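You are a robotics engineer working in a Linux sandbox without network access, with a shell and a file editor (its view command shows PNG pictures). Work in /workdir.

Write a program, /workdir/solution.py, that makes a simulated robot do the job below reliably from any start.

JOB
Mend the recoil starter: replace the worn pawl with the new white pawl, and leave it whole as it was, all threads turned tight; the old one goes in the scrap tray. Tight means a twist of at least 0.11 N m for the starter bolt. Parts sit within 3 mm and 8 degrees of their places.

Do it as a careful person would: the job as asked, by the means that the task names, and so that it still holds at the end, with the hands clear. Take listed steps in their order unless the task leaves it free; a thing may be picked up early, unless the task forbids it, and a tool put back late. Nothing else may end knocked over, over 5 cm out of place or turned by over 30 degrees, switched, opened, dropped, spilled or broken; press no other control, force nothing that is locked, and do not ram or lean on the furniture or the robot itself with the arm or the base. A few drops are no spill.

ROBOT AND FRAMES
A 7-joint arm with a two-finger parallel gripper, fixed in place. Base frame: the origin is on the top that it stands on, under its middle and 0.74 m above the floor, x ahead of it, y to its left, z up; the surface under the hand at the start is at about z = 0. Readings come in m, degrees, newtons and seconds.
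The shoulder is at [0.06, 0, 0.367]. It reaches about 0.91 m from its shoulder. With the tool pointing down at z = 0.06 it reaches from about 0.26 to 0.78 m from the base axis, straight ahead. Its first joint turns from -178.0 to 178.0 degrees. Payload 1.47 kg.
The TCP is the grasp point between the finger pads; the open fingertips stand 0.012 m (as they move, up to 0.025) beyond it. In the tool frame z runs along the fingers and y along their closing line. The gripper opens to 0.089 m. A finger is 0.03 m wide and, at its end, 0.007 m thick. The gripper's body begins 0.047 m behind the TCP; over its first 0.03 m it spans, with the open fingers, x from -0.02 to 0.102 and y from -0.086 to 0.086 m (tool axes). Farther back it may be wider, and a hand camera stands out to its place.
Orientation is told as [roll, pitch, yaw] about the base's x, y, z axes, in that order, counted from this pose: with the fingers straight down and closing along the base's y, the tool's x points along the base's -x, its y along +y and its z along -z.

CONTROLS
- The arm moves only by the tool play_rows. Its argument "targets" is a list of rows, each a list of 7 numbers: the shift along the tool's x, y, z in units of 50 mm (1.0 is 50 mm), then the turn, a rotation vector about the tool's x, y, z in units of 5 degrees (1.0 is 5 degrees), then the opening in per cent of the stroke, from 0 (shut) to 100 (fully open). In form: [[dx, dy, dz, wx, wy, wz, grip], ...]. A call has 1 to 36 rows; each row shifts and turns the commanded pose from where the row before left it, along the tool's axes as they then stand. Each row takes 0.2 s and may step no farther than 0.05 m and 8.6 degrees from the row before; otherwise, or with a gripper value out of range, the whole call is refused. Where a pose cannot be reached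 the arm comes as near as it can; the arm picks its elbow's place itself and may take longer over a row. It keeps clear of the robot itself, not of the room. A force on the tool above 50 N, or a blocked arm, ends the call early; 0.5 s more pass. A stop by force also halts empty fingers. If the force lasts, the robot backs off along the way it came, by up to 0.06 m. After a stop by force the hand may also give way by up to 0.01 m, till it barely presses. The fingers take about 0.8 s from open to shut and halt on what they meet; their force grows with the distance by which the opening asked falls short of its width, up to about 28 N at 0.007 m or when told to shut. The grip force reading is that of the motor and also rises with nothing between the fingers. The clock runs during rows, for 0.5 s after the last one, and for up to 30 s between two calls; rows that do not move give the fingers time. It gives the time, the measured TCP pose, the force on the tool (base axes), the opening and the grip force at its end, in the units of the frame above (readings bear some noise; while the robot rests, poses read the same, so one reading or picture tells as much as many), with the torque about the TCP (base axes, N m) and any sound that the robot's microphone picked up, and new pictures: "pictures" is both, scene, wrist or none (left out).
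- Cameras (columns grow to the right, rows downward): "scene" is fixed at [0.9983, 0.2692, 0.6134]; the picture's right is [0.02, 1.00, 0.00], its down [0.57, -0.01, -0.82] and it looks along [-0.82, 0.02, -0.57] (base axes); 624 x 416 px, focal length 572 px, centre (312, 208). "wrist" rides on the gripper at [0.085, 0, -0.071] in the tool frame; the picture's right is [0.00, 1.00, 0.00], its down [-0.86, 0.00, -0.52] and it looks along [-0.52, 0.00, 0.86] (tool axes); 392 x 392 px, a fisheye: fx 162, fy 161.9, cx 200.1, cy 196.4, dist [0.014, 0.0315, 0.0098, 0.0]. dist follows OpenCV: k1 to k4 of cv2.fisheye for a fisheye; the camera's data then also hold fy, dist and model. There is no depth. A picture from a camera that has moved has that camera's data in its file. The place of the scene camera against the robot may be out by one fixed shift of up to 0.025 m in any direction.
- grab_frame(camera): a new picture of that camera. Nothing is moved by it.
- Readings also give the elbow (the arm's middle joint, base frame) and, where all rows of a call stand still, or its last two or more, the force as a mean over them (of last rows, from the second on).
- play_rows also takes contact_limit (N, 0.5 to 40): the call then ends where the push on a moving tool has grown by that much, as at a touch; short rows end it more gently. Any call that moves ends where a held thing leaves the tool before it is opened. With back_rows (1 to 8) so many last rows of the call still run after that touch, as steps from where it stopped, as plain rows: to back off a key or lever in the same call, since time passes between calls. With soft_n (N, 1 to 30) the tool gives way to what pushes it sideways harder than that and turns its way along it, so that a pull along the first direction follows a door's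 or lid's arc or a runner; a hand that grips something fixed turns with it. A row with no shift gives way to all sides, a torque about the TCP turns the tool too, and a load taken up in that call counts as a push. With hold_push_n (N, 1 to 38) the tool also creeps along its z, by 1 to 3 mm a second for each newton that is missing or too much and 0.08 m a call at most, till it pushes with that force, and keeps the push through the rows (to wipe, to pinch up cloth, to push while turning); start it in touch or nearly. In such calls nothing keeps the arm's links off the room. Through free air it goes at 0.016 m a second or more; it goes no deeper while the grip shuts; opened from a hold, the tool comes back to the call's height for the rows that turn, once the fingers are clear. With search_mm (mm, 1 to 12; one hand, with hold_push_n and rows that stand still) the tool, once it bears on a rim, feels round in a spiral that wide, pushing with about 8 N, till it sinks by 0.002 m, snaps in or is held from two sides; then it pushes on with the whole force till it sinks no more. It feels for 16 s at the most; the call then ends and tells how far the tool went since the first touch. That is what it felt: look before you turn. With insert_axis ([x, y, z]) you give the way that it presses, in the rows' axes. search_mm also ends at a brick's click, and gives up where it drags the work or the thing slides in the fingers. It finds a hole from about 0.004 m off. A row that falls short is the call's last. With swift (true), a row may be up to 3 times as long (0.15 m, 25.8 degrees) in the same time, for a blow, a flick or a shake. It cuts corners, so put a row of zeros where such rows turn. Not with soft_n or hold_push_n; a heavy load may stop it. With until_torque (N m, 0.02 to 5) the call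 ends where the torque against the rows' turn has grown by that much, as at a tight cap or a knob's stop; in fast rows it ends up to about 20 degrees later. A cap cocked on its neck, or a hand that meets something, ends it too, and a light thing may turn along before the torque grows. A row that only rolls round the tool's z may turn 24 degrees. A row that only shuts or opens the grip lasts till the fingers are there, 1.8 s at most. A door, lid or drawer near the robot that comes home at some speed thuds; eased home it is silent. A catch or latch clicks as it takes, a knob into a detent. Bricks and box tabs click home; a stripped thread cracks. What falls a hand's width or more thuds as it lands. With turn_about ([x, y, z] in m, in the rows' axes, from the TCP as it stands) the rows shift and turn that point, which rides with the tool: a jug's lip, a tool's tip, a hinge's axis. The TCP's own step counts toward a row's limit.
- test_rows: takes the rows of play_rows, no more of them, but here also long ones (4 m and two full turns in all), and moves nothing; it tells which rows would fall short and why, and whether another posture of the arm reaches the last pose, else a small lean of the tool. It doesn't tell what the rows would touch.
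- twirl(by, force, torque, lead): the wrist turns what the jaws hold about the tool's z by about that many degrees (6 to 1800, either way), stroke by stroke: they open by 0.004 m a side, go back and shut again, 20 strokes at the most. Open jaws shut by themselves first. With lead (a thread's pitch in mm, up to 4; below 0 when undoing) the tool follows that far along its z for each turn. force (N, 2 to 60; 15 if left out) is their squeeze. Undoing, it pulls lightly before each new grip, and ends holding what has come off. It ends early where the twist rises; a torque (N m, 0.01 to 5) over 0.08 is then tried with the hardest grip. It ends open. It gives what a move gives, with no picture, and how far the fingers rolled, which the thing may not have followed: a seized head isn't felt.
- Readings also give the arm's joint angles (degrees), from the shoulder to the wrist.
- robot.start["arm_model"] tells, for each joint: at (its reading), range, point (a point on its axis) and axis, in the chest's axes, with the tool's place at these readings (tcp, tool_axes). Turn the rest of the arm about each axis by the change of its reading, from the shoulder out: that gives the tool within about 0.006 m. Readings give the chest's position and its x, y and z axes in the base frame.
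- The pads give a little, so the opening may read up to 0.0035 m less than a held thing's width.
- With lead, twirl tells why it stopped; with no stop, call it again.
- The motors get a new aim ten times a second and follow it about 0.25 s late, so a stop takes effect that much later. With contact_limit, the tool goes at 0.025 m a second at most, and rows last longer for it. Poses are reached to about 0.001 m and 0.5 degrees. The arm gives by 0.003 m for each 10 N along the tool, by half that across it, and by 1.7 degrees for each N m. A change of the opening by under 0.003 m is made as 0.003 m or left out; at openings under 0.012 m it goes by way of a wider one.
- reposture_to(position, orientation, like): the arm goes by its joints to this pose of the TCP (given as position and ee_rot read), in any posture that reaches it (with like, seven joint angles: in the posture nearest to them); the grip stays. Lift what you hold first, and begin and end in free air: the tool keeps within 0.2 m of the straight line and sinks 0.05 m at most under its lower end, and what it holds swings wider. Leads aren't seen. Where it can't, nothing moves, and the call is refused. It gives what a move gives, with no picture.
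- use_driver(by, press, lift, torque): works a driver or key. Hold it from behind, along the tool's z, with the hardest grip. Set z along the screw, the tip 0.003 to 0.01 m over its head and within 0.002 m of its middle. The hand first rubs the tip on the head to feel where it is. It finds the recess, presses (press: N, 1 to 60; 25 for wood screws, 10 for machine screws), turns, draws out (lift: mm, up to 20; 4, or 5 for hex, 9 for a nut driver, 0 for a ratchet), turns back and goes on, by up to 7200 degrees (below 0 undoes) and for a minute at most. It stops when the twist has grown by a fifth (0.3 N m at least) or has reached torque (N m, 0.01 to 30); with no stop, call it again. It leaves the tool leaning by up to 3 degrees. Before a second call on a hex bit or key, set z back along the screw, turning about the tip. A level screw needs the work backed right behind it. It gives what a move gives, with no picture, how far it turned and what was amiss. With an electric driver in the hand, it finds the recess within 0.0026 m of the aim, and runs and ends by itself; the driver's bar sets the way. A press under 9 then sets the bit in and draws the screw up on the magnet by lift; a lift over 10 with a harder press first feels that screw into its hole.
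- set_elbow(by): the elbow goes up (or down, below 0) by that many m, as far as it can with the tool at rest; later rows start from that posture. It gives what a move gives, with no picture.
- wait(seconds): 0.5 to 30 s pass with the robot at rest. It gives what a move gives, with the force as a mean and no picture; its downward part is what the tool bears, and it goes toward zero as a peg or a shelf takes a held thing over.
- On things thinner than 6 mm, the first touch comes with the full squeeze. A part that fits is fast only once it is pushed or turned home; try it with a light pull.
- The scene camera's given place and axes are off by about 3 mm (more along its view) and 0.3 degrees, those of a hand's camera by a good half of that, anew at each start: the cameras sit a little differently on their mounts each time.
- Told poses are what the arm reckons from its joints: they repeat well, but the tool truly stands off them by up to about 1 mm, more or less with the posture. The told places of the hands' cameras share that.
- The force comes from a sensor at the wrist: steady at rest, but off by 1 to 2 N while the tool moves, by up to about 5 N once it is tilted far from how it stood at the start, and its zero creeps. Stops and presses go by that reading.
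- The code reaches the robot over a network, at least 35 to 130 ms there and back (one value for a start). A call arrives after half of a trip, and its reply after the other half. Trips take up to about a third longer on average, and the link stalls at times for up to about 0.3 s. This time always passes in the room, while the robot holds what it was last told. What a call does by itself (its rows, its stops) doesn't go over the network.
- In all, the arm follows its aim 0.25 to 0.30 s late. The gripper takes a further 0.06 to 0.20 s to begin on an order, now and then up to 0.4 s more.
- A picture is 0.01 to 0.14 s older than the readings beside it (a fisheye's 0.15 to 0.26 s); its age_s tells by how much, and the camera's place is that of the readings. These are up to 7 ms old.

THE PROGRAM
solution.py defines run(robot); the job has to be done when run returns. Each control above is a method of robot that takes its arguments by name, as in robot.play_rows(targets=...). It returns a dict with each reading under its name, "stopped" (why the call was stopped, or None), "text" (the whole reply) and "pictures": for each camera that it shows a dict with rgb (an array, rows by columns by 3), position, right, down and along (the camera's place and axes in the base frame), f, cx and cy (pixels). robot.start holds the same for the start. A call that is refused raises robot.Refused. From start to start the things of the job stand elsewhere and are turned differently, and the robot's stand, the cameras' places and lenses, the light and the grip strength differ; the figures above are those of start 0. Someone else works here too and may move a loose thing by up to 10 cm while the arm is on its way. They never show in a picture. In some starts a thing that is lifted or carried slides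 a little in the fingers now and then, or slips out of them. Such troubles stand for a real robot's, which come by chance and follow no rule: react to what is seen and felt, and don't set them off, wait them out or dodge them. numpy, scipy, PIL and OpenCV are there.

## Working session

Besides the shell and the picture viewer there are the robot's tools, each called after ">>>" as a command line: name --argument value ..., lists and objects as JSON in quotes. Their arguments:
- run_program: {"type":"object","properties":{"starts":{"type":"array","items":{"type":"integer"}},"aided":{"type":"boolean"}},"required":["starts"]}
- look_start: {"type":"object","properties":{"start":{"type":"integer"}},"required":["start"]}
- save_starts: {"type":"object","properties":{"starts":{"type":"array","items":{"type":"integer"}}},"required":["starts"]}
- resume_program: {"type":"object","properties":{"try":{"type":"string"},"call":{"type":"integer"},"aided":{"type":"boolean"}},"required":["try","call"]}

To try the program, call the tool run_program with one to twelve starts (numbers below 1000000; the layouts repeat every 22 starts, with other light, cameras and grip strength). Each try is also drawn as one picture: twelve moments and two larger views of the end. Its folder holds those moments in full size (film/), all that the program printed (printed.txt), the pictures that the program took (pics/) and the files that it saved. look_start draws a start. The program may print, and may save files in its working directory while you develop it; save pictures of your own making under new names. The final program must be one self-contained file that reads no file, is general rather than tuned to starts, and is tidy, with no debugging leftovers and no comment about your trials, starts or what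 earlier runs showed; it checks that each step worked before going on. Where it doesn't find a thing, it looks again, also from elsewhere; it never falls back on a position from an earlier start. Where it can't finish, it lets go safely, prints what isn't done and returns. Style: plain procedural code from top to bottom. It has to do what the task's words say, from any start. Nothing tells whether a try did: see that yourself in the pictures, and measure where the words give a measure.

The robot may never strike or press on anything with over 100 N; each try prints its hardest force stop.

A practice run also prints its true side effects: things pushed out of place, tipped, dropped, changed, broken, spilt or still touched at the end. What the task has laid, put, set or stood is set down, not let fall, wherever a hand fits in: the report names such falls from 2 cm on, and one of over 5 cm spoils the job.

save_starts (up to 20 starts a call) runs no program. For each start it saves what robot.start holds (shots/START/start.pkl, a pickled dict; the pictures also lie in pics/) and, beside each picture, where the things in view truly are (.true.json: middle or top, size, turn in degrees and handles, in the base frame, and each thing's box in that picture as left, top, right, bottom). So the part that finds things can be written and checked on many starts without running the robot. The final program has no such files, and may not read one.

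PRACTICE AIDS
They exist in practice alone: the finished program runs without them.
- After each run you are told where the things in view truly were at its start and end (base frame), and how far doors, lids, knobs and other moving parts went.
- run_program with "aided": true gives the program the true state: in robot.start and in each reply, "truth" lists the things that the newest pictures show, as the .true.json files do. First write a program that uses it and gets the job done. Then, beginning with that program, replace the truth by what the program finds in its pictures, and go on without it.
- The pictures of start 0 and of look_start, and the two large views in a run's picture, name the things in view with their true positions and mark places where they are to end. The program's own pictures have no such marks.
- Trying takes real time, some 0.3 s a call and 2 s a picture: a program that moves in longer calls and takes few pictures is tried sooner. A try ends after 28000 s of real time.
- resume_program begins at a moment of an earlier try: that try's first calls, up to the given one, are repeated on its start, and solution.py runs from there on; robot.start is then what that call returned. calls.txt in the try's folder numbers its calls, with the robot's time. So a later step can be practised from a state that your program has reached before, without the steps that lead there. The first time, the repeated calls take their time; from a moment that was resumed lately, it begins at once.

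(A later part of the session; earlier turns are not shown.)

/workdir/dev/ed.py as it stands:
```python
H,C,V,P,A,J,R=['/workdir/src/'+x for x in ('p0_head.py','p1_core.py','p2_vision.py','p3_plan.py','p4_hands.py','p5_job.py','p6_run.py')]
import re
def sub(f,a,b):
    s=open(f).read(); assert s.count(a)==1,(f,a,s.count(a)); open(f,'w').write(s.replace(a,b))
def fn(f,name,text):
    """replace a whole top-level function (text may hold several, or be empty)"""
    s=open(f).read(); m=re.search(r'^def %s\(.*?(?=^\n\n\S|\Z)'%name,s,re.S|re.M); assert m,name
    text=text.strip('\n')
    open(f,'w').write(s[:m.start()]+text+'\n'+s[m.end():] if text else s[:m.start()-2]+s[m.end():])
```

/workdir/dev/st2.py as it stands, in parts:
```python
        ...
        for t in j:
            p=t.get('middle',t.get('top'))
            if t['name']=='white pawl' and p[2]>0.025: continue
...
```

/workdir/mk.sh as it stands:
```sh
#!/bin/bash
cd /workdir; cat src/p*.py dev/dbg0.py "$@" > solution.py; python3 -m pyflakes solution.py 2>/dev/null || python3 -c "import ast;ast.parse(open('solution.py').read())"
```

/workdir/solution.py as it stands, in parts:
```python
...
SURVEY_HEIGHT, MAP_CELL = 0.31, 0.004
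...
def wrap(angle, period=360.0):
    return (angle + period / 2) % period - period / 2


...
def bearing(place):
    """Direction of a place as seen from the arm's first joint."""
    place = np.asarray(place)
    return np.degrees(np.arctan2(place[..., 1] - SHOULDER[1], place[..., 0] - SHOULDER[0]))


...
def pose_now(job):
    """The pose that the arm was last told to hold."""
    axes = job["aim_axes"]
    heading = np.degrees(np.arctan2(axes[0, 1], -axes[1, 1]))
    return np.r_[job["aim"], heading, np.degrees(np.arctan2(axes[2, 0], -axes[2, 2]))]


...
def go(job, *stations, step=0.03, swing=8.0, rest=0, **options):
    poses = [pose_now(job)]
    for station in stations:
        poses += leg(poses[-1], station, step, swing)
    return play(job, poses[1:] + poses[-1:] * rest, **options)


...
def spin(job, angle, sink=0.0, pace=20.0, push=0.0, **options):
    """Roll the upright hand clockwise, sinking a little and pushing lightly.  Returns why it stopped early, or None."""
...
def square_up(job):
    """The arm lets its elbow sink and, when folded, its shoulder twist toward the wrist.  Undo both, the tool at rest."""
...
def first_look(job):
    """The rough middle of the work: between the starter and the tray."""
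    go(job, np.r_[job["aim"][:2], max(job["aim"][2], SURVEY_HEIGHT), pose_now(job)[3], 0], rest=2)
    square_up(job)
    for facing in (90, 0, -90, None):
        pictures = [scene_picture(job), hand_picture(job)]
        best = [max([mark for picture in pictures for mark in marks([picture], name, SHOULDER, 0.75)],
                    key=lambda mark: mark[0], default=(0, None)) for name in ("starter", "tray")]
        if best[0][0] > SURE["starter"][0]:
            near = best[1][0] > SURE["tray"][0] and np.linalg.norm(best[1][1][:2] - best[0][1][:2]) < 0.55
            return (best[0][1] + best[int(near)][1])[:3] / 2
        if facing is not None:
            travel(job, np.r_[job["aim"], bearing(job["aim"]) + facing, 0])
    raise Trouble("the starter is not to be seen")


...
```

```bash
cd /workdir && sed -i "s/t.get('middle',t.get('top'))/t.get('centre',t.get('top'))/" dev/st2.py && python3 dev/st2.py | cut -c1-220; python3 - <<'E'
exec(open('/workdir/dev/ed.py').read())
sub(P,'''    go(job, np.r_[job["aim"][:2], max(job["aim"][2], SURVEY_HEIGHT), pose_now(job)[3], 0], rest=2)
    square_up(job)
''','''    go(job, np.r_[job["aim"][:2], max(job["aim"][2], SURVEY_HEIGHT), pose_now(job)[3], 0], rest=2)
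    if abs(wrap(pose_now(job)[3] - bearing(job["aim"]))) > 150:
        spin(job, -70 * np.sign(job["reply"]["joint angles"][6]), pace=10.0)   # only the joint tells which way the wrist is wound
    square_up(job)
''')
E
cat src/p*.py > solution.py && ./ck | tail -1; cat src/p4*.py src/p5*.py
```

```text
{'pawl block', 'length of timber', 'white pawl', 'starter bolt', 'guide plate', 'brake washer', 'scrap', 'worn pawl', 'scrap tray', 'starter leaflet', 'recoil starter'}
recoil starter 100 near [(0.223, 19, -31), (0.223, 1009, -31), (0.223, 1031, -31), (0.223, 1053, -31), (0.223, 1075, -31), (0.227, 1033, -42), (0.227, 1055, -42)] 
   far [(0.472, 1057, 26), (0.472, 1079, 26), (0.49, 13, -57), (0.49, 1003, -57), (0.49, 1025, -57), (0.49, 1047, -57), (0.49, 1069, -57)] 
   bearing [(-98, 9), (-98, 1021), (-98, 1043)] [(57, 1018), (57, 1040), (57, 1062)]
white pawl 100 near [(0.168, 13, 33), (0.168, 1003, 33), (0.168, 1025, 33), (0.168, 1047, 33), (0.168, 1069, 33), (0.297, 1, 41), (0.297, 1013, 41)] 
   far [(0.734, 1040, 42), (0.734, 1062, 42), (0.755, 10, -53), (0.755, 1000, -53), (0.755, 1022, -53), (0.755, 1044, -53), (0.755, 1066, -53)] 
   bearing [(-87, 9), (-87, 1021), (-87, 1043)] [(60, 1034), (60, 1056), (60, 1078)]
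pawl block 71 near [(0.207, 13, 19), (0.207, 1047, 19), (0.261, 1037, 86), (0.261, 1059, 86), (0.279, 1, 86), (0.279, 1035, 86), (0.279, 1057, 86)] 
   far [(0.611, 1063, 38), (0.617, 9, -94), (0.617, 1021, -94), (0.617, 1043, -94), (0.636, 1018, 46), (0.636, 1040, 46), (0.636, 1062, 46)] 
   bearing [(-94, 9), (-94, 1021), (-94, 1043)] [(86, 1037), (86, 1057), (86, 1059)]
scrap tray 68 near [(0.22, 13, -39), (0.22, 1003, -39), (0.22, 1047, -39), (0.22, 1069, -39), (0.24, 3, 59), (0.24, 1037, 59), (0.24, 1059, 59)] 
   far [(0.664, 1017, 55), (0.664, 1061, 55), (0.672, 7, 49), (0.672, 1041, 49), (0.672, 1063, 49), (0.701, 1018, 57), (0.701, 1040, 57)] 
   bearing [(-86, 9), (-86, 1021), (-86, 1043)] [(62, 1035), (62, 1057), (62, 1079)]
starter leaflet 62 near [(0.354, 3, -21), (0.354, 1015, -21), (0.363, 1053, 6), (0.366, 1033, 5), (0.409, 13, -95), (0.409, 1003, -95), (0.409, 1025, -95)] 
   far [(0.583, 11, 45), (0.583, 1045, 45), (0.583, 1067, 45), (0.615, 5, 84), (0.615, 1017, 84), (0.615, 1039, 84), (0.615, 1061, 84)] 
   bearing [(-95, 13), (-95, 1003), (-95, 1025)] [(99, 8), (99, 1020), (99, 1042)]
pawl z [(15, np.float64(0.006)), (1005, np.float64(0.006)), (1027, np.float64(0.006)), (1049, np.float64(0.006)), (1071, np.float64(0.006))]
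pawl to recoil starter [(0.136, 3), (0.136, 1015), (0.136, 1037), (0.136, 1059), (0.159, 1033), (0.159, 1055)]
pawl to pawl block [(0.045, 15), (0.045, 1005), (0.045, 1027), (0.045, 1049), (0.045, 1071), (0.053, 2)]
pawl to scrap tray [(0.065, 18), (0.065, 1030), (0.065, 1074), (0.109, 0), (0.109, 1012), (0.109, 1034)]
pawl to starter leaflet [(0.215, 0), (0.215, 1012), (0.215, 1056), (0.215, 1078), (0.253, 3), (0.253, 1015)]
pawl to length of timber [(0.439, 1015), (0.64, 5), (0.64, 1039), (0.665, 1004), (0.665, 1070), (0.666, 4)]
smoke ok


# ---------------------------------------------------------------- taking and putting

def low_grip(place, heading, lean, width):
    """The pose that shuts the fingers on something at `place`, their lowest corner at its height."""
    side = -1 if lean >= 0 else 1
    ahead = -side * np.interp(abs(lean), [0, 20, 45, 65], [-FINGER_HALF, -0.006, 0, 0.0035])
    return pose_for(place + ahead * toward(heading), [side * FINGER_HALF, 0, tip_reach(width)], heading, lean)


def lowest_tip(place, axes, width):
    """Height of the lowest corner of the fingers."""
    return place[2] + tip_reach(width) * axes[2, 2] - FINGER_HALF * abs(axes[2, 0])


def top_grip(name, pose, heading, lean=0.0):
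    """The pose of the hand that holds the bolt, the washer or the plate along its axis."""
    width, tips = GRIPS[name]
    return pose_for(pose[:3], [0, 0, tips + tip_reach(width)], heading, lean)


def come_down(job, name, grip):
    """Bring the open fingers down on both sides of a thing."""
    if np.linalg.norm(grip[:2] - job["aim"][:2]) > 0.001:
        go(job, np.r_[grip[:2], job["aim"][2], grip[3:]])
    if go(job, grip, step=WARY, contact_limit=4) and job["place"][2] > grip[2] + 0.002:
        raise Trouble(f"the fingers do not come down beside the {name}")


def shut_on(job, name, pose, width):
    """Shut the fingers, check that the thing is between them, and note how it sits in the hand.

    A standing bolt that feels as thin as its shank stands on its head.
    """
    set_opening(job, 0)
    if width == BOLT_FLATS and abs(job["width"] - BOLT_THICK) < 0.002:
        pose = pose + [0, 0, 0, 0, 180]
    elif abs(job["width"] - width) > (0.009 if width == BOLT_FLATS else 0.0028):
        raise Trouble(f"the {name} is not in the fingers")
    point = (pose[:3] - job["place"]) @ job["axes"]
    point[1] *= abs(point[1]) > 0.003
    job["things"].pop(name, None)
    job["seated"].discard(name)
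    job["held"] = [name, point, job["axes"].T @ thing_axes(pose)]
    job["held width"] = job["width"]
    job["turned"][name] = job["turned"].get(name, 0) - pose_now(job)[3]


def take(job, name, pose, grip, width):
    """From just above: come down, shut and lift.  For a grip at the very bench, touch that first and ease off."""
    axes = hand_axes(*grip[3:])
    if lowest_tip(grip, axes, width) > 0.002:
        come_down(job, name, grip)
    else:
        met = go(job, raised(grip, -0.005), step=FEEL, contact_limit=3)
        bench = lowest_tip(job["place"], job["axes"], job["width"])
        if not met or bench > 0.003:
            raise Trouble(f"the fingers do not come down beside the {name}")
        pose = raised(pose, bench)
        go(job, raised(pose_now(job), 0.001 + (tip_reach(job["width"]) - tip_reach(width)) * axes[2, 2]))
    shut_on(job, name, pose, width)
    lift(job, 0.015)


def fetch(job, name, grip, width):
    """Go and take a loose thing."""
    set_opening(job, width + 0.012)
    travel(job, raised(grip, 0.035))
    take(job, name, job["things"][name], grip, width)


def lift(job, height):
    """Raise the held thing.  A mere jolt is no reason to give up; a lasting pull is."""
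    top = raised(pose_now(job), height)
    if go(job, top, step=0.005, contact_limit=5) and job["force"][2] > -3:
        go(job, top, step=FEEL)
    if job["force"][2] <= -3:
        raise Trouble(f"the {job['held'][0]} does not come away")


def carrying(job, place, heading, lean=0.0):
    """The pose that brings the held thing's origin to a place."""
    return pose_for(place[:3], job["held"][1], heading, lean)


def held_pose(job):
    _, point, axes = job["held"]
    axes = job["axes"] @ axes
    return np.r_[job["place"] + job["axes"] @ point, np.degrees(np.arctan2(-axes[0, 1], axes[1, 1])),
                 np.degrees(np.arctan2(axes[2, 0], axes[2, 2]))]


def upright_lean(job):
    """The lean of the hand at which the held thing stands upright."""
    axis = job["held"][2][:, 2]
    return np.degrees(np.arctan2(axis[0], -axis[2]))


def part_with(job):
    """Note where the held thing is left, and how far the hand has turned it in all."""
    name = job["held"][0]
    job["things"][name], job["held"] = held_pose(job), None
    job["turned"][name] += pose_now(job)[3]


def let_go(job, rise=0.025, spare=0.012):
    """Open a little and rise."""
    part_with(job)
    set_opening(job, job["width"] + spare)
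    go(job, raised(pose_now(job), rise), step=0.01)


def set_down(job, pose):
    """Lower the held thing till it touches, about at that pose of the hand, and let it go."""
    travel(job, raised(pose, 0.02))
    if not feel_down(job, 0.04):
        raise Trouble(f"nothing bears the {job['held'][0]}")
    let_go(job)


def park(job):
    """Set the held thing down on free bench near the starter."""
    name, starter, lean = job["held"][0], job["things"]["starter"], upright_lean(job)
    if name in LYING:
        lean = LOW_LEAN if name == "bolt" and abs(wrap(lean, 180)) < 50 else 0
    radius = max(abs(np.vstack(shape_of(name)[0])).max(), 0.02)
    places = [place for place in free_places(job, radius + 0.016, 0.016)
              if np.linalg.norm(place - job["stations"][-1][0]) > radius + 0.07]
    if not places:
        raise Trouble(f"there is no room for the {name}")
    poses = np.array([carrying(job, at_height(place, LYING.get(name, 0)), bearing(place) + facing, lean)
                      for place in places for facing in (0, -90, 90)])
    extra = (5 * np.linalg.norm(poses[:, :2] - starter[:2], axis=1) + 0.3 * edge_risk(job, poses)
             + 10 * np.maximum(stretch(poses) - 0.6, 0))
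    set_down(job, poses[easiest(job, poses, job["width"] + 0.03, extra=extra)])
    job["things"][name][2] = LYING.get(name, 0)


def fit_in(job, mouth, depth):
    """Lower the held thing by `depth` from the pose `mouth` into its place; peck round about while it stands on the rim."""
    for count in range(36):
        offset = 0.00036 * np.sqrt(count) * toward(180 + 137.5 * count) * [1 + count / 36, 1, 0]
        above = raised(mouth, 0.004) + np.r_[turn("z", mouth[3]) @ offset, 0, 0]
        if count:
            above[2] = max(above[2], job["place"][2] + 0.002)
            go(job, np.r_[job["aim"][:2], above[2:]], above, step=0.005, rest=1)
        else:
            go(job, np.r_[above[:2], job["aim"][2], above[3:]], above, step=WARY, contact_limit=4)
        feel_down(job, job["aim"][2] - mouth[2] + depth + 0.003)
        if job["place"][2] < mouth[2] - min(0.6 * depth, depth - 0.0027):
            return
    raise Trouble(f"the {job['held'][0]} does not go into its place")


# ---------------------------------------------------------------- parts that lie about

def pinches(place, headings, width, dislike):
    """Grips at a place, also leaning or with the fingers' edges: (pose of the hand, width, how much less it is liked)."""
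    ways = [(lean, 0) for lean in (0, -15, 15, -28, 28, 40)] + [(0, shift) for shift in (-0.012, -0.006, 0.006, 0.012)]
    return [(low_grip(place + shift * toward(heading), heading, lean, width), width, dislike + abs(lean) / 30 + 100 * abs(shift))
            for lean, shift in ways for heading in headings]


def pawl_grips(pawl):
    """Ways to take a lying pawl from above: by its ends, by its sides or by its peg."""
    peg_up, foot = pawl[4] == 180, pawl[:3] - (LYING["pawl"] - 0.002 * (pawl[2] > 0.009)) * UP
    ends = pinches(foot, pawl[3] + np.array([0, 180]), PAWL_LENGTH, 2.0)
    sides = pinches(foot + (-0.004 if peg_up else 0.009) * toward(pawl[3] + 90), pawl[3] + np.array([90, 270]), PAWL_WIDTH, 0.0)
    peg = pinches(placed(pawl, PEG_END * [1, 1, 0.5]), pawl[3] + np.arange(0, 360, 30), 2 * PEG_RADIUS, 1.5)
    return ends + (sides + peg if peg_up else sides[:2])


def bolt_grips(bolt):
    """Ways to take a lying bolt from above: by its head, its shank, its flange or its ends."""
    holds = [(0.005, -FINGER_HALF, BOLT_FLATS, 0.0), (-0.004, FINGER_HALF, BOLT_THICK, 3.0), (0.001, 0, BOLT_FLANGE, 4.0)]
    across = [(low_grip(placed(bolt, along * UP) - 0.005 * UP + shift * toward(bolt[3]), bolt[3] + facing, 0, width), width,
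               dislike + 3 * (facing == 0 and bolt[4] > 88))
              for along, shift, width, dislike in holds for facing in (0, 180)]
    middle = placed(bolt, (BOLT_HEAD - BOLT_SHANK) / 2 * UP) - 0.005 * UP
    return across + pinches(middle, bolt[3] + np.array([90, 270]), BOLT_HEAD + BOLT_SHANK + 0.001, 3.0)


def loose_grips(name, pose):
    """Ways to take a loose part from above: (pose of the hand, width, how much less it is liked)."""
    if "pawl" in name:
        return pawl_grips(pose)
    if name == "bolt" and not upright(pose):
        return bolt_grips(pose)
    ways = [(pose[3] + facing, share * pose[4] * np.cos(np.radians(facing)),
             abs(pose[4]) * (abs(np.sin(np.radians(facing))) / 2 + (1 - share) / 5))
            for facing in range(0, 360, 15) for share in (1, 0.5)]
    width, tips = GRIPS[name]
    along = [(top_grip(name, pose[:3] + shift * hand_axes(heading, lean)[:, 0], heading, lean), width, dislike + 400 * abs(shift))
             for heading, lean, dislike in ways for shift in (0, -0.006, 0.006, -0.012, 0.012)]
    return along + pinches(pose[:3] + tips * UP, bearing(pose) + np.array([0, -30, 30]), width, 5 + abs(pose[4]))


def pick_up(job, name, ends_of=lambda grip: [(grip, 0.0)]):
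    """Take a loose part with the clearest grip; one that has failed is liked less.

    `ends_of` lists the poses in which a grip may end, and how much less each is liked.  Gives the best of them.
    """
    ways = [(grip, end, width, dislike + more)
            for grip, width, dislike in loose_grips(name, job["things"][name]) for end, more in ends_of(grip)]
    grips, ends, widths, extra = (np.array(column) for column in zip(*ways))
    for tried in job["tried"]:
        extra += 8 * (np.linalg.norm((grips - tried)[:, :3], axis=1) < 0.005) * (abs(wrap(grips[:, 3] - tried[3], 180)) < 20)
    best = easiest(job, raised(np.stack([grips, ends], 1), 0.003), widths + 0.012, (name,), extra)
    job["tried"].append(grips[best])
    fetch(job, name, grips[best], widths[best])
    job["tried"].pop()
    return ends[best]


def choose_station(job, name):
    """A free place for a lying part, and a heading along which the hand can lie low behind it.

    Each use makes a station a little less liked, so that the tries do not all fail at the same one.
    """
    def dislike(place, heading):
        return (edge_risk(job, place)[0] + 2 * np.linalg.norm(place[:2] - things["starter"][:2])
                + 0.6 * sum(np.linalg.norm(place - used) < 0.05 for used, _ in job["stations"])
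                - 3 * at_station(things[name], place, heading))

    things, plane = job["things"], job["leaflet"]
    bolt = disc(BOLT_FLANGE / 2, 0.04, at=placed(things["block"], BLOCK_HOLE))
    planned = dict(job, fixed=np.vstack([job["fixed"], bolt]), things={key: things[key] for key in things if key != name})
    options = [(place, heading) for place in free_places(planned, 0.04, 0.024) if 0.28 < stretch(place) < 0.66
               for side in (-1, 1) for heading in bearing(place) + side * np.arange(45, 136, 15)
               if (place - 0.35 * toward(heading)) @ plane[:3] + plane[3] < -0.05]
    if not options:
        raise Trouble(f"there is no room to turn the {name} over")
    plans = [[low_grip(place + shift * toward(heading), heading, lean, PAWL_LENGTH)
              for shift, lean in ((-0.012, LOW_LEAN), (0.012, 0))] for place, heading in options]
    job["stations"].append(options[easiest(planned, plans, PAWL_LENGTH + 0.04, extra=[dislike(*option) for option in options])])


def at_station(pose, place, heading):
    return np.linalg.norm(pose[:2] - place[:2]) < 0.018 and abs(wrap(pose[3] - heading)) < 12


def flat_grip(pawl):
    """The grip on a lying pawl with the hand lying low: by its middle to roll it, or by its top to fit it."""
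    return low_grip(at_height(pawl, 0) - PAWL_THICK / 2 * (pawl[4] == 90) * toward(pawl[3]), pawl[3], LOW_LEAN, PAWL_LENGTH)


def bring_to_station(job, name, tip=0.0):
    """Lay a part down at the station, turned its way as far as the arm can, and tipped by that much."""
    def ends_of(grip):
        point, more = (pose[:3] - grip[:3]) @ hand_axes(*grip[3:]), tip * np.cos(np.radians(grip[3] - pose[3]))
        return [(pose_for(place, point, grip[3] + heading - pose[3] + off, grip[4] + lean), abs(off) / 6 + 4 * (lean != more))
                for off in (0, -60, 60, -120, 120) for lean in {more, 0}]

    pose, place, heading = job["things"][name], at_height(job["stations"][-1][0], LYING[name]), job["stations"][-1][1]
    end = pick_up(job, name, ends_of)
    set_down(job, carrying(job, place, *end[3:]))


def lay_pawl_ready(job):
    """Get the new pawl to lie where the hand can take it with the peg pointing ahead."""
    for count in range(9):
        pose = find(job, "pawl", job["things"]["pawl"][3] if "pawl" in job["things"] else None)
        if count == 0:
            choose_station(job, "pawl")
        place, heading = job["stations"][-1]
        if not at_station(pose, place, heading):
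            bring_to_station(job, "pawl")
        elif pose[4] != 90:
            fetch(job, "pawl", flat_grip(pose), PAWL_LENGTH)
            set_down(job, carrying(job, at_height(place, 0.008), heading))
        else:
            return
    raise Trouble("the pawl does not come to lie right")


def retake_bolt(job):
    """Take a fallen bolt by its head; one that lies is first brought to where the hand can get behind it."""
    for _ in range(5):
        pose = job["things"]["bolt"]
        if upright(pose):
            return pick_up(job, "bolt")
        choose_station(job, "bolt")
        if at_station(pose, *job["stations"][-1]) and pose[4] < 88:
            pose[2], pose[4] = LYING["bolt"], BOLT_LIES
            return fetch(job, "bolt", top_grip("bolt", pose, pose[3], LOW_LEAN), BOLT_FLATS)
        bring_to_station(job, "bolt", BOLT_LIES - pose[4])
        locate(job, "bolt")
    raise Trouble("the bolt does not come to lie right")


def in_seat(job, name, pose):
    """Whether a part sits in its place; a pawl may yet be swung about its peg."""
    point = PEG_END if "pawl" in name else np.zeros(3)
    off = placed(pose, point) - placed(seat(job, name), point)
    play_room = THREAD + 0.004 if name == "bolt" else 0.003
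    return np.hypot(*off[:2]) < 0.0028 and -0.004 < off[2] < play_room and abs(wrap(pose[4])) < 6


def in_tray(job, pose):
    tray = job["things"]["tray"]
    return np.all(abs((pose[:3] - tray[:3]) @ thing_axes(tray)) < [0.065, 0.045, 0.022])


# ---------------------------------------------------------------- the bolt

def flats_heading(bolt, facing):
    """The heading nearest to `facing` at which the fingers meet two flats of the bolt."""
    return facing + wrap(bolt[3] + 30 - facing, 60)


def touch_bolt(job, facing):
    """The pose of the bolt in the post, its height felt with the shut fingers.  They end open, just over its head."""
    def bolt_by():
        return seat(job, "bolt") + [0, 0, 0, job["flats"], 0]

    set_opening(job, 0)
    heading = flats_heading(bolt_by(), bearing(bolt_by()[:3]) + facing)
    hover(job, "starter", lambda: raised(top_grip("bolt", bolt_by(), heading), 0.03))
    bolt = bolt_by()
    if not go(job, top_grip("bolt", bolt, heading), step=FEEL, contact_limit=3):
        raise Trouble("the bolt is not in the post")
    bolt[2] = max(bolt[2], job["place"][2] - tip_reach(0) - BOLT_HEAD)
    go(job, raised(pose_now(job), 0.005))
    set_opening(job, 0.028)
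    return bolt


def regrip(job, bolt, facing):
    """Let go of the bolt, roll the hand back for the next stroke and shut on the head again."""
    set_opening(job, 0.028)
    grip = top_grip("bolt", bolt, flats_heading(bolt, bearing(bolt[:3]) + facing))
    back = wrap(pose_now(job)[3] - bearing(bolt[:3])) - wrap(grip[3] - bearing(bolt[:3]))
    if abs(back) > 1:
        spin(job, back, pace=24)
    if abs(job["place"][2] - job["aim"][2]) > 0.0009:
        job["aim"] = at_height(job["aim"], job["place"][2])
    if np.linalg.norm(job["aim"] - grip[:3]) > 0.0005:
        go(job, grip, step=FEEL, contact_limit=4)
    set_opening(job, 0)
    if abs(job["width"] - BOLT_FLATS) > 0.003:
        raise Trouble("the bolt is not in the fingers")


def stroke(job, bolt, angle, **options):
    """Turn the held bolt clockwise, following its thread.  Updates `bolt`; returns why it stopped early, or None."""
    start, home = pose_now(job)[3], seat(job, "bolt")
    stopped = spin(job, angle, PITCH * angle / 360, **options)
    turned = angle / 2 + wrap(start - pose_now(job)[3] - angle / 2)
    bolt[2:4] = max(bolt[2] - PITCH * turned / 360, home[2]), pose_now(job)[3] + 30
    job["flats"] = bolt[3] - home[3]
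    return stopped


def unscrew_bolt(job):
    """Turn the bolt out, stroke by stroke, till a light pull meets no resistance."""
    bolt = touch_bolt(job, -SWING / 2)
    for count in range(18):
        regrip(job, bolt, -SWING / 2)
        if count == 0:
            bear_down(job, PRESS)
            stroke(job, bolt, -120, pace=6)
            bear_down(job, 0)
        elif stroke(job, bolt, -SWING, push=PRESS / 2):
            raise Trouble("the bolt does not turn")
        if bolt[2] > seat(job, "bolt")[2] + THREAD:
            bolt[2], grip = seat(job, "bolt")[2] + THREAD, pose_now(job)
            if not go(job, raised(grip, 0.005), step=0.0007, contact_limit=2.5) and job["force"][2] > -2:
                bolt[:3] = job["place"] - (GRIPS["bolt"][1] + tip_reach(BOLT_FLATS)) * UP
                shut_on(job, "bolt", bolt, BOLT_FLATS)
                lift(job, 0.015)
                return
            go(job, grip, step=0.0007)
    raise Trouble("the bolt does not come free")


def stand_bolt(job):
    """Stand the bolt in the hole of the block, out of the post or from wherever it fell."""
    def mouth_by(stance):
        return carrying(job, placed(things["block"], BLOCK_HOLE) + BOLT_SHANK * UP, *stance)

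    things = job["things"]
    if job["bolt stands"]:
        return
    if "bolt" in job["seated"]:
        unscrew_bolt(job)
    else:
        retake_bolt(job)
    if abs(upright_lean(job)) > 90:
        raise Trouble("the bolt is upside down")
    ways = stances(things["block"][:3], [upright_lean(job)])
    stance = ways[easiest(job, [raised(mouth_by(way), -HOLE_DEPTH) for way in ways], 0.03, ("block",))]
    hover(job, "block", lambda: raised(mouth_by(stance), 0.025))
    fit_in(job, mouth_by(stance), HOLE_DEPTH)
    let_go(job)
    job["bolt stands"] = True


def insert_bolt(job):
    """Take the bolt from the block and stand it in the post."""
    def bolt_by():
        return np.r_[placed(things["block"], BLOCK_HOLE) + (BOLT_SHANK - HOLE_DEPTH) * UP, heading + 30, 0]

    def mouth_by():
        return carrying(job, raised(things["starter"], POST_TOP + BOLT_SHANK), bearing(things["starter"][:3]) + SWING / 2)

    if "bolt" in job["seated"]:
        return
    stand_bolt(job)
    things = job["things"]
    grips = [top_grip("bolt", things["bolt"], things["bolt"][3] + angle) for angle in range(30, 360, 60)]
    heading = grips[easiest(job, grips, 0.03, ("block", "bolt"))][3]
    set_opening(job, 0.03)
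    hover(job, "block", lambda: raised(top_grip("bolt", bolt_by(), heading), 0.04))
    job["bolt stands"] = False
    take(job, "bolt", bolt_by(), top_grip("bolt", bolt_by(), heading), BOLT_FLATS)
    hover(job, "starter", lambda: raised(mouth_by(), 0.015))
    fit_in(job, mouth_by(), 0.013)
    let_go(job)
    job["flats"] = things.pop("bolt")[3] - things["starter"][3]
    job["seated"].add("bolt")


def nip_up(job, bolt, no_twist):
    """Turn the held bolt on in small steps, pushing so that the starter stays put.  Gives the most twist that lasted.

    It ends early where the corners of the head force the fingers apart.
    """
    twists, most = [0.0], 0.0
    while most < TWIST and len(twists) < 8 and job["width"] < BOLT_FLATS + 0.001:
        bear_down(job, PRESS)
        stroke(job, bolt, 4, pace=2)
        twists.append(job["reply"]["moment"][2] - no_twist)
        most = max(most, np.mean(twists[-2:]))
    lag = 30 - np.degrees(np.arccos(min(job["width"] / BOLT_FLATS * np.cos(np.radians(30)), 1)))
    stroke(job, bolt, -3, pace=2)
    bolt[3] += max(lag - 3, 0)
    bear_down(job, 0)
    return most


def tighten_bolt(job):
    """Turn the bolt in till it bears, nip it up, and feel that its head is down."""
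    bolt = touch_bolt(job, SWING / 2)
    no_twist, twists = job["robot"].wait(seconds=1)["moment"][2], [0.0, 0.0]
    for _ in range(20):
        regrip(job, bolt, SWING / 2)
        near = bolt[2] < seat(job, "bolt")[2] + 0.003
        if stroke(job, bolt, SWING, pace=8 if near else 15, push=PRESS / 2, until_torque=0.06):
            twists = sorted(twists + [nip_up(job, bolt, no_twist)])
        if twists[-1] >= TWIST or twists[-2] >= LEAST_TWIST:
            set_opening(job, 0.028)
            go(job, raised(pose_now(job), 0.025))
            if touch_bolt(job, 0)[2] > seat(job, "bolt")[2] + 0.0022:
                raise Trouble("the bolt is tight but stands too high")
            print(f"The bolt is tightened to {twists[-1]:.2f} N m.")
            return
    raise Trouble("the bolt does not come tight")


# ---------------------------------------------------------------- the washer and the plate

def take_off(job, name):
    """Lift the washer or the plate off the post and lay it on the bench."""
    def grip_by():
        home = seat(job, name)
        return top_grip(name, home, bearing(home) + wrap(home[3] - bearing(home), FACETS[name]))

    if name in job["seated"]:
        set_opening(job, GRIPS[name][0] + 0.014)
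        hover(job, "starter", lambda: raised(grip_by(), 0.035))
        come_down(job, name, grip_by())
        shut_on(job, name, seat(job, name), GRIPS[name][0])
        lift(job, POST_TOP - SEATS[name] + 0.006)
        park(job)


def see_seated(job, name):
    """Look whether the part that was just let go sits in its place.  Gives its pose."""
    picture = look_down_on(job, job["things"]["starter"], height=0.19)
    hover(job, "starter", lambda: pose_now(job))
    pose, share = fit_shape([picture], name, seat(job, name), FREE[name])
    if share < 0.75 * SURE[name][1] or not in_seat(job, name, pose):
        raise Trouble(f"the {name} does not sit in its place")
    job["things"].pop(name, None)
    job["seated"].add(name)
    return pose


def put_back(job, name):
    """Take the plate or the washer from the bench and lay it over the post, turned as it was."""
    def grip_by():
        return top_grip(name, things[name], heading)

    def mouth_by():
        return carrying(job, raised(things["starter"], POST_TOP), -job["turned"][name])

    if name in job["seated"]:
        return
    things, width = job["things"], GRIPS[name][0]
    ends = things["starter"][3] + np.arange(0, 360, FACETS[name])
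    plans = [[top_grip(name, things[name], end + job["turned"][name]), raised(top_grip(name, seat(job, name), end), 0.03)]
             for end in ends]
    heading = plans[easiest(job, plans, width + 0.014, (name,), abs(wrap(ends - bearing(things["starter"]))) / 60)][0][3]
    set_opening(job, width + 0.014)
    pose = hover(job, name, lambda: raised(grip_by(), 0.05))
    take(job, name, pose, grip_by(), width)
    hover(job, "starter", lambda: raised(mouth_by(), 0.02))
    fit_in(job, mouth_by(), POST_TOP - SEATS[name])
    let_go(job, 0.04)
    see_seated(job, name)


# ---------------------------------------------------------------- the pawls

def side_grip(pawl):
    """The grip on a pawl in the reel: by its sides near the tip, clear of the post."""
    return pose_for(placed(pawl, [-0.0003, 0.0135, -0.0027]), [0, 0, tip_reach(PAWL_WIDTH)],
                    bearing(pawl[:3]) + wrap(pawl[3] + 91.5 - bearing(pawl[:3]), 180))


def tell_worn(job):
    """See on which side of the reel the brown pawl sits."""
    picture = look_down_on(job, job["things"]["starter"], height=0.18)
    hover(job, "starter", lambda: pose_now(job))
    spots = np.array([placed(seat(job, name), [(0, y, PAWL_THICK / 2) for y in (-0.012, -0.006, 0, 0.006)])
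                      for name in ("worn pawl", "good pawl")])
    brown = np.median(tinted(np.log(sample(picture, picture["rgb"], spots) + 8), "worn pawl"), 1)
    if abs(brown[0] - brown[1]) < 0.25:
        raise Trouble("the worn pawl cannot be told from the good one")
    job["side"] += 180 * int(np.argmax(brown))


def scrap_pawl(job):
    """Draw the worn pawl out and set it down in the tray."""
    name, things = "worn pawl", job["things"]
    tray = find(job, "tray")
    if name in job["seated"]:
        set_opening(job, PAWL_WIDTH + 0.009)
        hover(job, "starter", lambda: raised(side_grip(seat(job, name)), 0.045))
        take(job, name, seat(job, name), side_grip(seat(job, name)), PAWL_WIDTH)
    elif not in_tray(job, things[name]):
        pick_up(job, name)
    if job["held"]:
        poses = np.array([carrying(job, at_height(tray, 0.02), *way) for way in stances(tray[:3], (0, 15, -15, 30, -30, 45))])
        set_down(job, poses[easiest(job, poses, job["width"] + 0.014, extra=abs(poses[:, 4]) / 30)])
        find(job, "tray")
        if not in_tray(job, things[name] * [1, 1, 0, 1, 1]):
            raise Trouble("the worn pawl is not in the tray")


def swing_home(job, name, pose):
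    """Swing a pawl about its peg till it lies as it should."""
    off = wrap(seat(job, name)[3] - pose[3])
    if abs(off) > 4:
        grip, peg = side_grip(pose), placed(pose, PEG_END)
        set_opening(job, PAWL_WIDTH + 0.009)
        travel(job, raised(grip, 0.035))
        come_down(job, name, grip)
        set_opening(job, 0)
        arc = [np.r_[peg + turn("z", part) @ (grip[:3] - peg), grip[3] + part, 0] for part in np.linspace(0, off, 5)]
        go(job, *arc, swing=3, contact_limit=3)
        set_opening(job, PAWL_WIDTH + 0.009)
        go(job, raised(pose_now(job), 0.04), step=0.01)
        if abs(wrap(seat(job, name)[3] - see_seated(job, name)[3])) > 6:
            raise Trouble(f"the {name} lies askew")


def fit_pawl(job):
    """Take the new pawl by its top and put its peg into the empty hole of the reel."""
    def mouth_by():
        home = seat(job, "pawl")
        return carrying(job, raised(home, -PEG_END[2] - PAWL_THICK / 2), home[3], LOW_LEAN - 90)

    if "pawl" not in job["seated"]:
        lay_pawl_ready(job)
        fetch(job, "pawl", flat_grip(job["things"]["pawl"]), PAWL_LENGTH)
        hover(job, "starter", lambda: raised(mouth_by(), 0.035))
        fit_in(job, mouth_by(), lowest_tip(mouth_by(), job["axes"], PAWL_LENGTH) - REEL_TOP)
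        let_go(job, 0.04, 0.008)
    swing_home(job, "pawl", see_seated(job, "pawl"))
```

```bash
cd /workdir; ./mk.sh dev/e0.py && ./ck | tail -1; cat lg lq; cat dev/dbg0.py | head -70
```

```text
smoke ok
#!/bin/bash
# lg run from to : compact log
sed -n "/$2/,/${3:-ZZZZ}/p" runs/$1/log.txt | grep -v '^    T.*\(scrap\|leaflet\|timber\)' | sed 's/ q \[[^]]*\]//; s/: the force on the tool changed.*//; s/  */ /g' | cut -c1-${4:-150}
#!/bin/bash
# lq run pattern before after [nth]: log around a line, with joints
n=$(grep -n "$2" runs/$1/log.txt | sed -n "${5:-1}p" | cut -d: -f1)
sed -n "$((n-$3>0?n-$3:1)),$((n+$4))p" runs/$1/log.txt | sed 's/err \[[^]]*\]//; s/ M [-0-9.]* w/ w/; s/: the force on the tool changed.*//; s/,//g; s/  */ /g; s/\[ /[/g' | cut -c1-${6:-170}


# ---- debug harness
import pickle, time, traceback
np.set_printoptions(suppress=True, linewidth=200, precision=4)
LOG = open('log.txt', 'w'); TRUTH = []; JOB = []; DROP = {}
TRUE = {'pawl': 'white pawl', 'worn pawl': 'worn pawl', 'bolt': 'starter bolt', 'washer': 'brake washer', 'plate': 'guide plate'}
def say(*a): print(*a, file=LOG, flush=True)
def short(job, tag=''):
    r = job['reply']
    say('   ', tag, r['time'], r['position'], np.round(pose_now(job)[3:], 1), 'err', np.round((job['place'] - job['aim']) * 1000, 1), 'F', r['contact_force'], 'M', r['moment'][2], 'w', r['width'], 'q', np.round(r['joint angles']).astype(int).tolist(), (r['stopped'] or '')[:70])
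def swept(m, a, b):
    P = []
    for t in np.linspace(0, 1, 11):
        p = np.array(m['tcp'], float); q = np.array(a) * (1 - t) + np.array(b) * t
        for j in range(6, -1, -1):
            p = m['point'][j] + Rotation.from_rotvec(np.array(m['axis'][j]) * (q[j] - m['at'][j]), degrees=True).apply(p - m['point'][j])
        P.append(p)
    P = (np.array(P) - P[-1]) * 1000
    return 'xy %.0f z %.0f..%.0f' % (np.hypot(*P[:, :2].T).max(), P[:, 2].min(), P[:, 2].max())
class Spy:
    def __init__(s, r):
        s.r = r; s.start = r.start; s.Refused = r.Refused; s.n = 0
        s.rng = np.random.default_rng(int(r.start['pictures']['wrist']['rgb'].sum()) + DROP.get('seed', 0) if 'wrist' in r.start.get('pictures', {}) else 1)
    def __getattr__(s, k):
        def f(**kw):
            job = JOB[0]
            if k == 'play_rows' and job['held'] and DROP.get(job['held'][0], 0) > 0 and len(kw['targets']) > 3 and s.rng.random() < DROP['p']:
                DROP[job['held'][0]] -= 1; rows = kw['targets']; say('INJECT', job['held'][0])
                s.r.play_rows(**dict(kw, targets=rows[:s.rng.integers(1, len(rows))])); s.r.play_rows(targets=[[0, 0, -.08, 0, 0, 0, 0]])
                s.r.play_rows(targets=[[0] * 6 + [100 * (job['width'] + .02) / STROKE]]); s.r.wait(seconds=.5)
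                s.n += 4; r = s.r.play_rows(targets=[[0] * 7])
                return dict(r, stopped='injected')
            r = getattr(s.r, k)(**kw); s.n += 1
            if k == 'reposture_to': say('REPOSTURE', np.round(job['reply']['joint angles']), np.round(r['joint angles']), r['stopped'], 'dev', swept(s.start['arm_model'], job['reply']['joint angles'], r['joint angles']))
            if k == 'grab_frame' and r.get('truth') and kw['camera'] == 'wrist':
                TRUTH[:] = r['truth']
                if job['held']: say('    H', job['held'][0], held_pose(job), [(t['centre'], t['yaw'], t['tilt']) for t in TRUTH if t['name'] == TRUE[job['held'][0]]])
            return r
        return f
def tr(job, *names):
    for t in TRUTH:
        if any(n in t['name'] for n in names): say('    T', t['name'], t.get('centre'), t['yaw'], t.get('tilt'), t.get('foot_top_z'))
def brief(v):
    if isinstance(v, (str, int, bool, type(None))): return str(v)
    if isinstance(v, float): return '%.4f' % v
    if isinstance(v, np.ndarray): return str(v) if v.size < 12 else '..'
    if isinstance(v, tuple): return '(' + ', '.join(brief(x) for x in v) + ')'
    return getattr(v, '__name__', '.')
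def trace(*names, state=False):
    def wrapit(name, fn):
        def g(*a, **k):
            if not state: say('#%d' % JOB[0]['robot'].n, name, *[brief(x) for x in a if not isinstance(x, dict)])
            try: r = fn(*a, **k)
            finally:
                if state: short(JOB[0], '#%d ' % JOB[0]['robot'].n + name + str(list(k.values()) or ''))
            if not state and r is not None: say('   =', name, brief(r))
            return r
        g.__name__ = name
        return g
    for n in names:
        if n in globals(): globals()[n] = wrapit(n, globals()[n])
_begin, _attempt, _spot, _print, _run = begin, attempt, spot_fallen, print, run
def begin(robot):
    JOB[:] = [_begin(Spy(robot))]; return JOB[0]
def save(job, tag):
    pickle.dump({k: v for k, v in job.items() if k not in ('robot', 'reply')}, open('job_%d.pkl' % job['robot'].n, 'wb')); say('STEP', tag, 'call', job['robot'].n)
def attempt(job, part, step, *a):
    save(job, ' '.join([step.__name__, *a])); r = _attempt(job, part, step, *a); tr(job, 'recoil', TRUE.get(part, 'zzz')); return r
def spot_fallen(job, name, pictures, middle):
```

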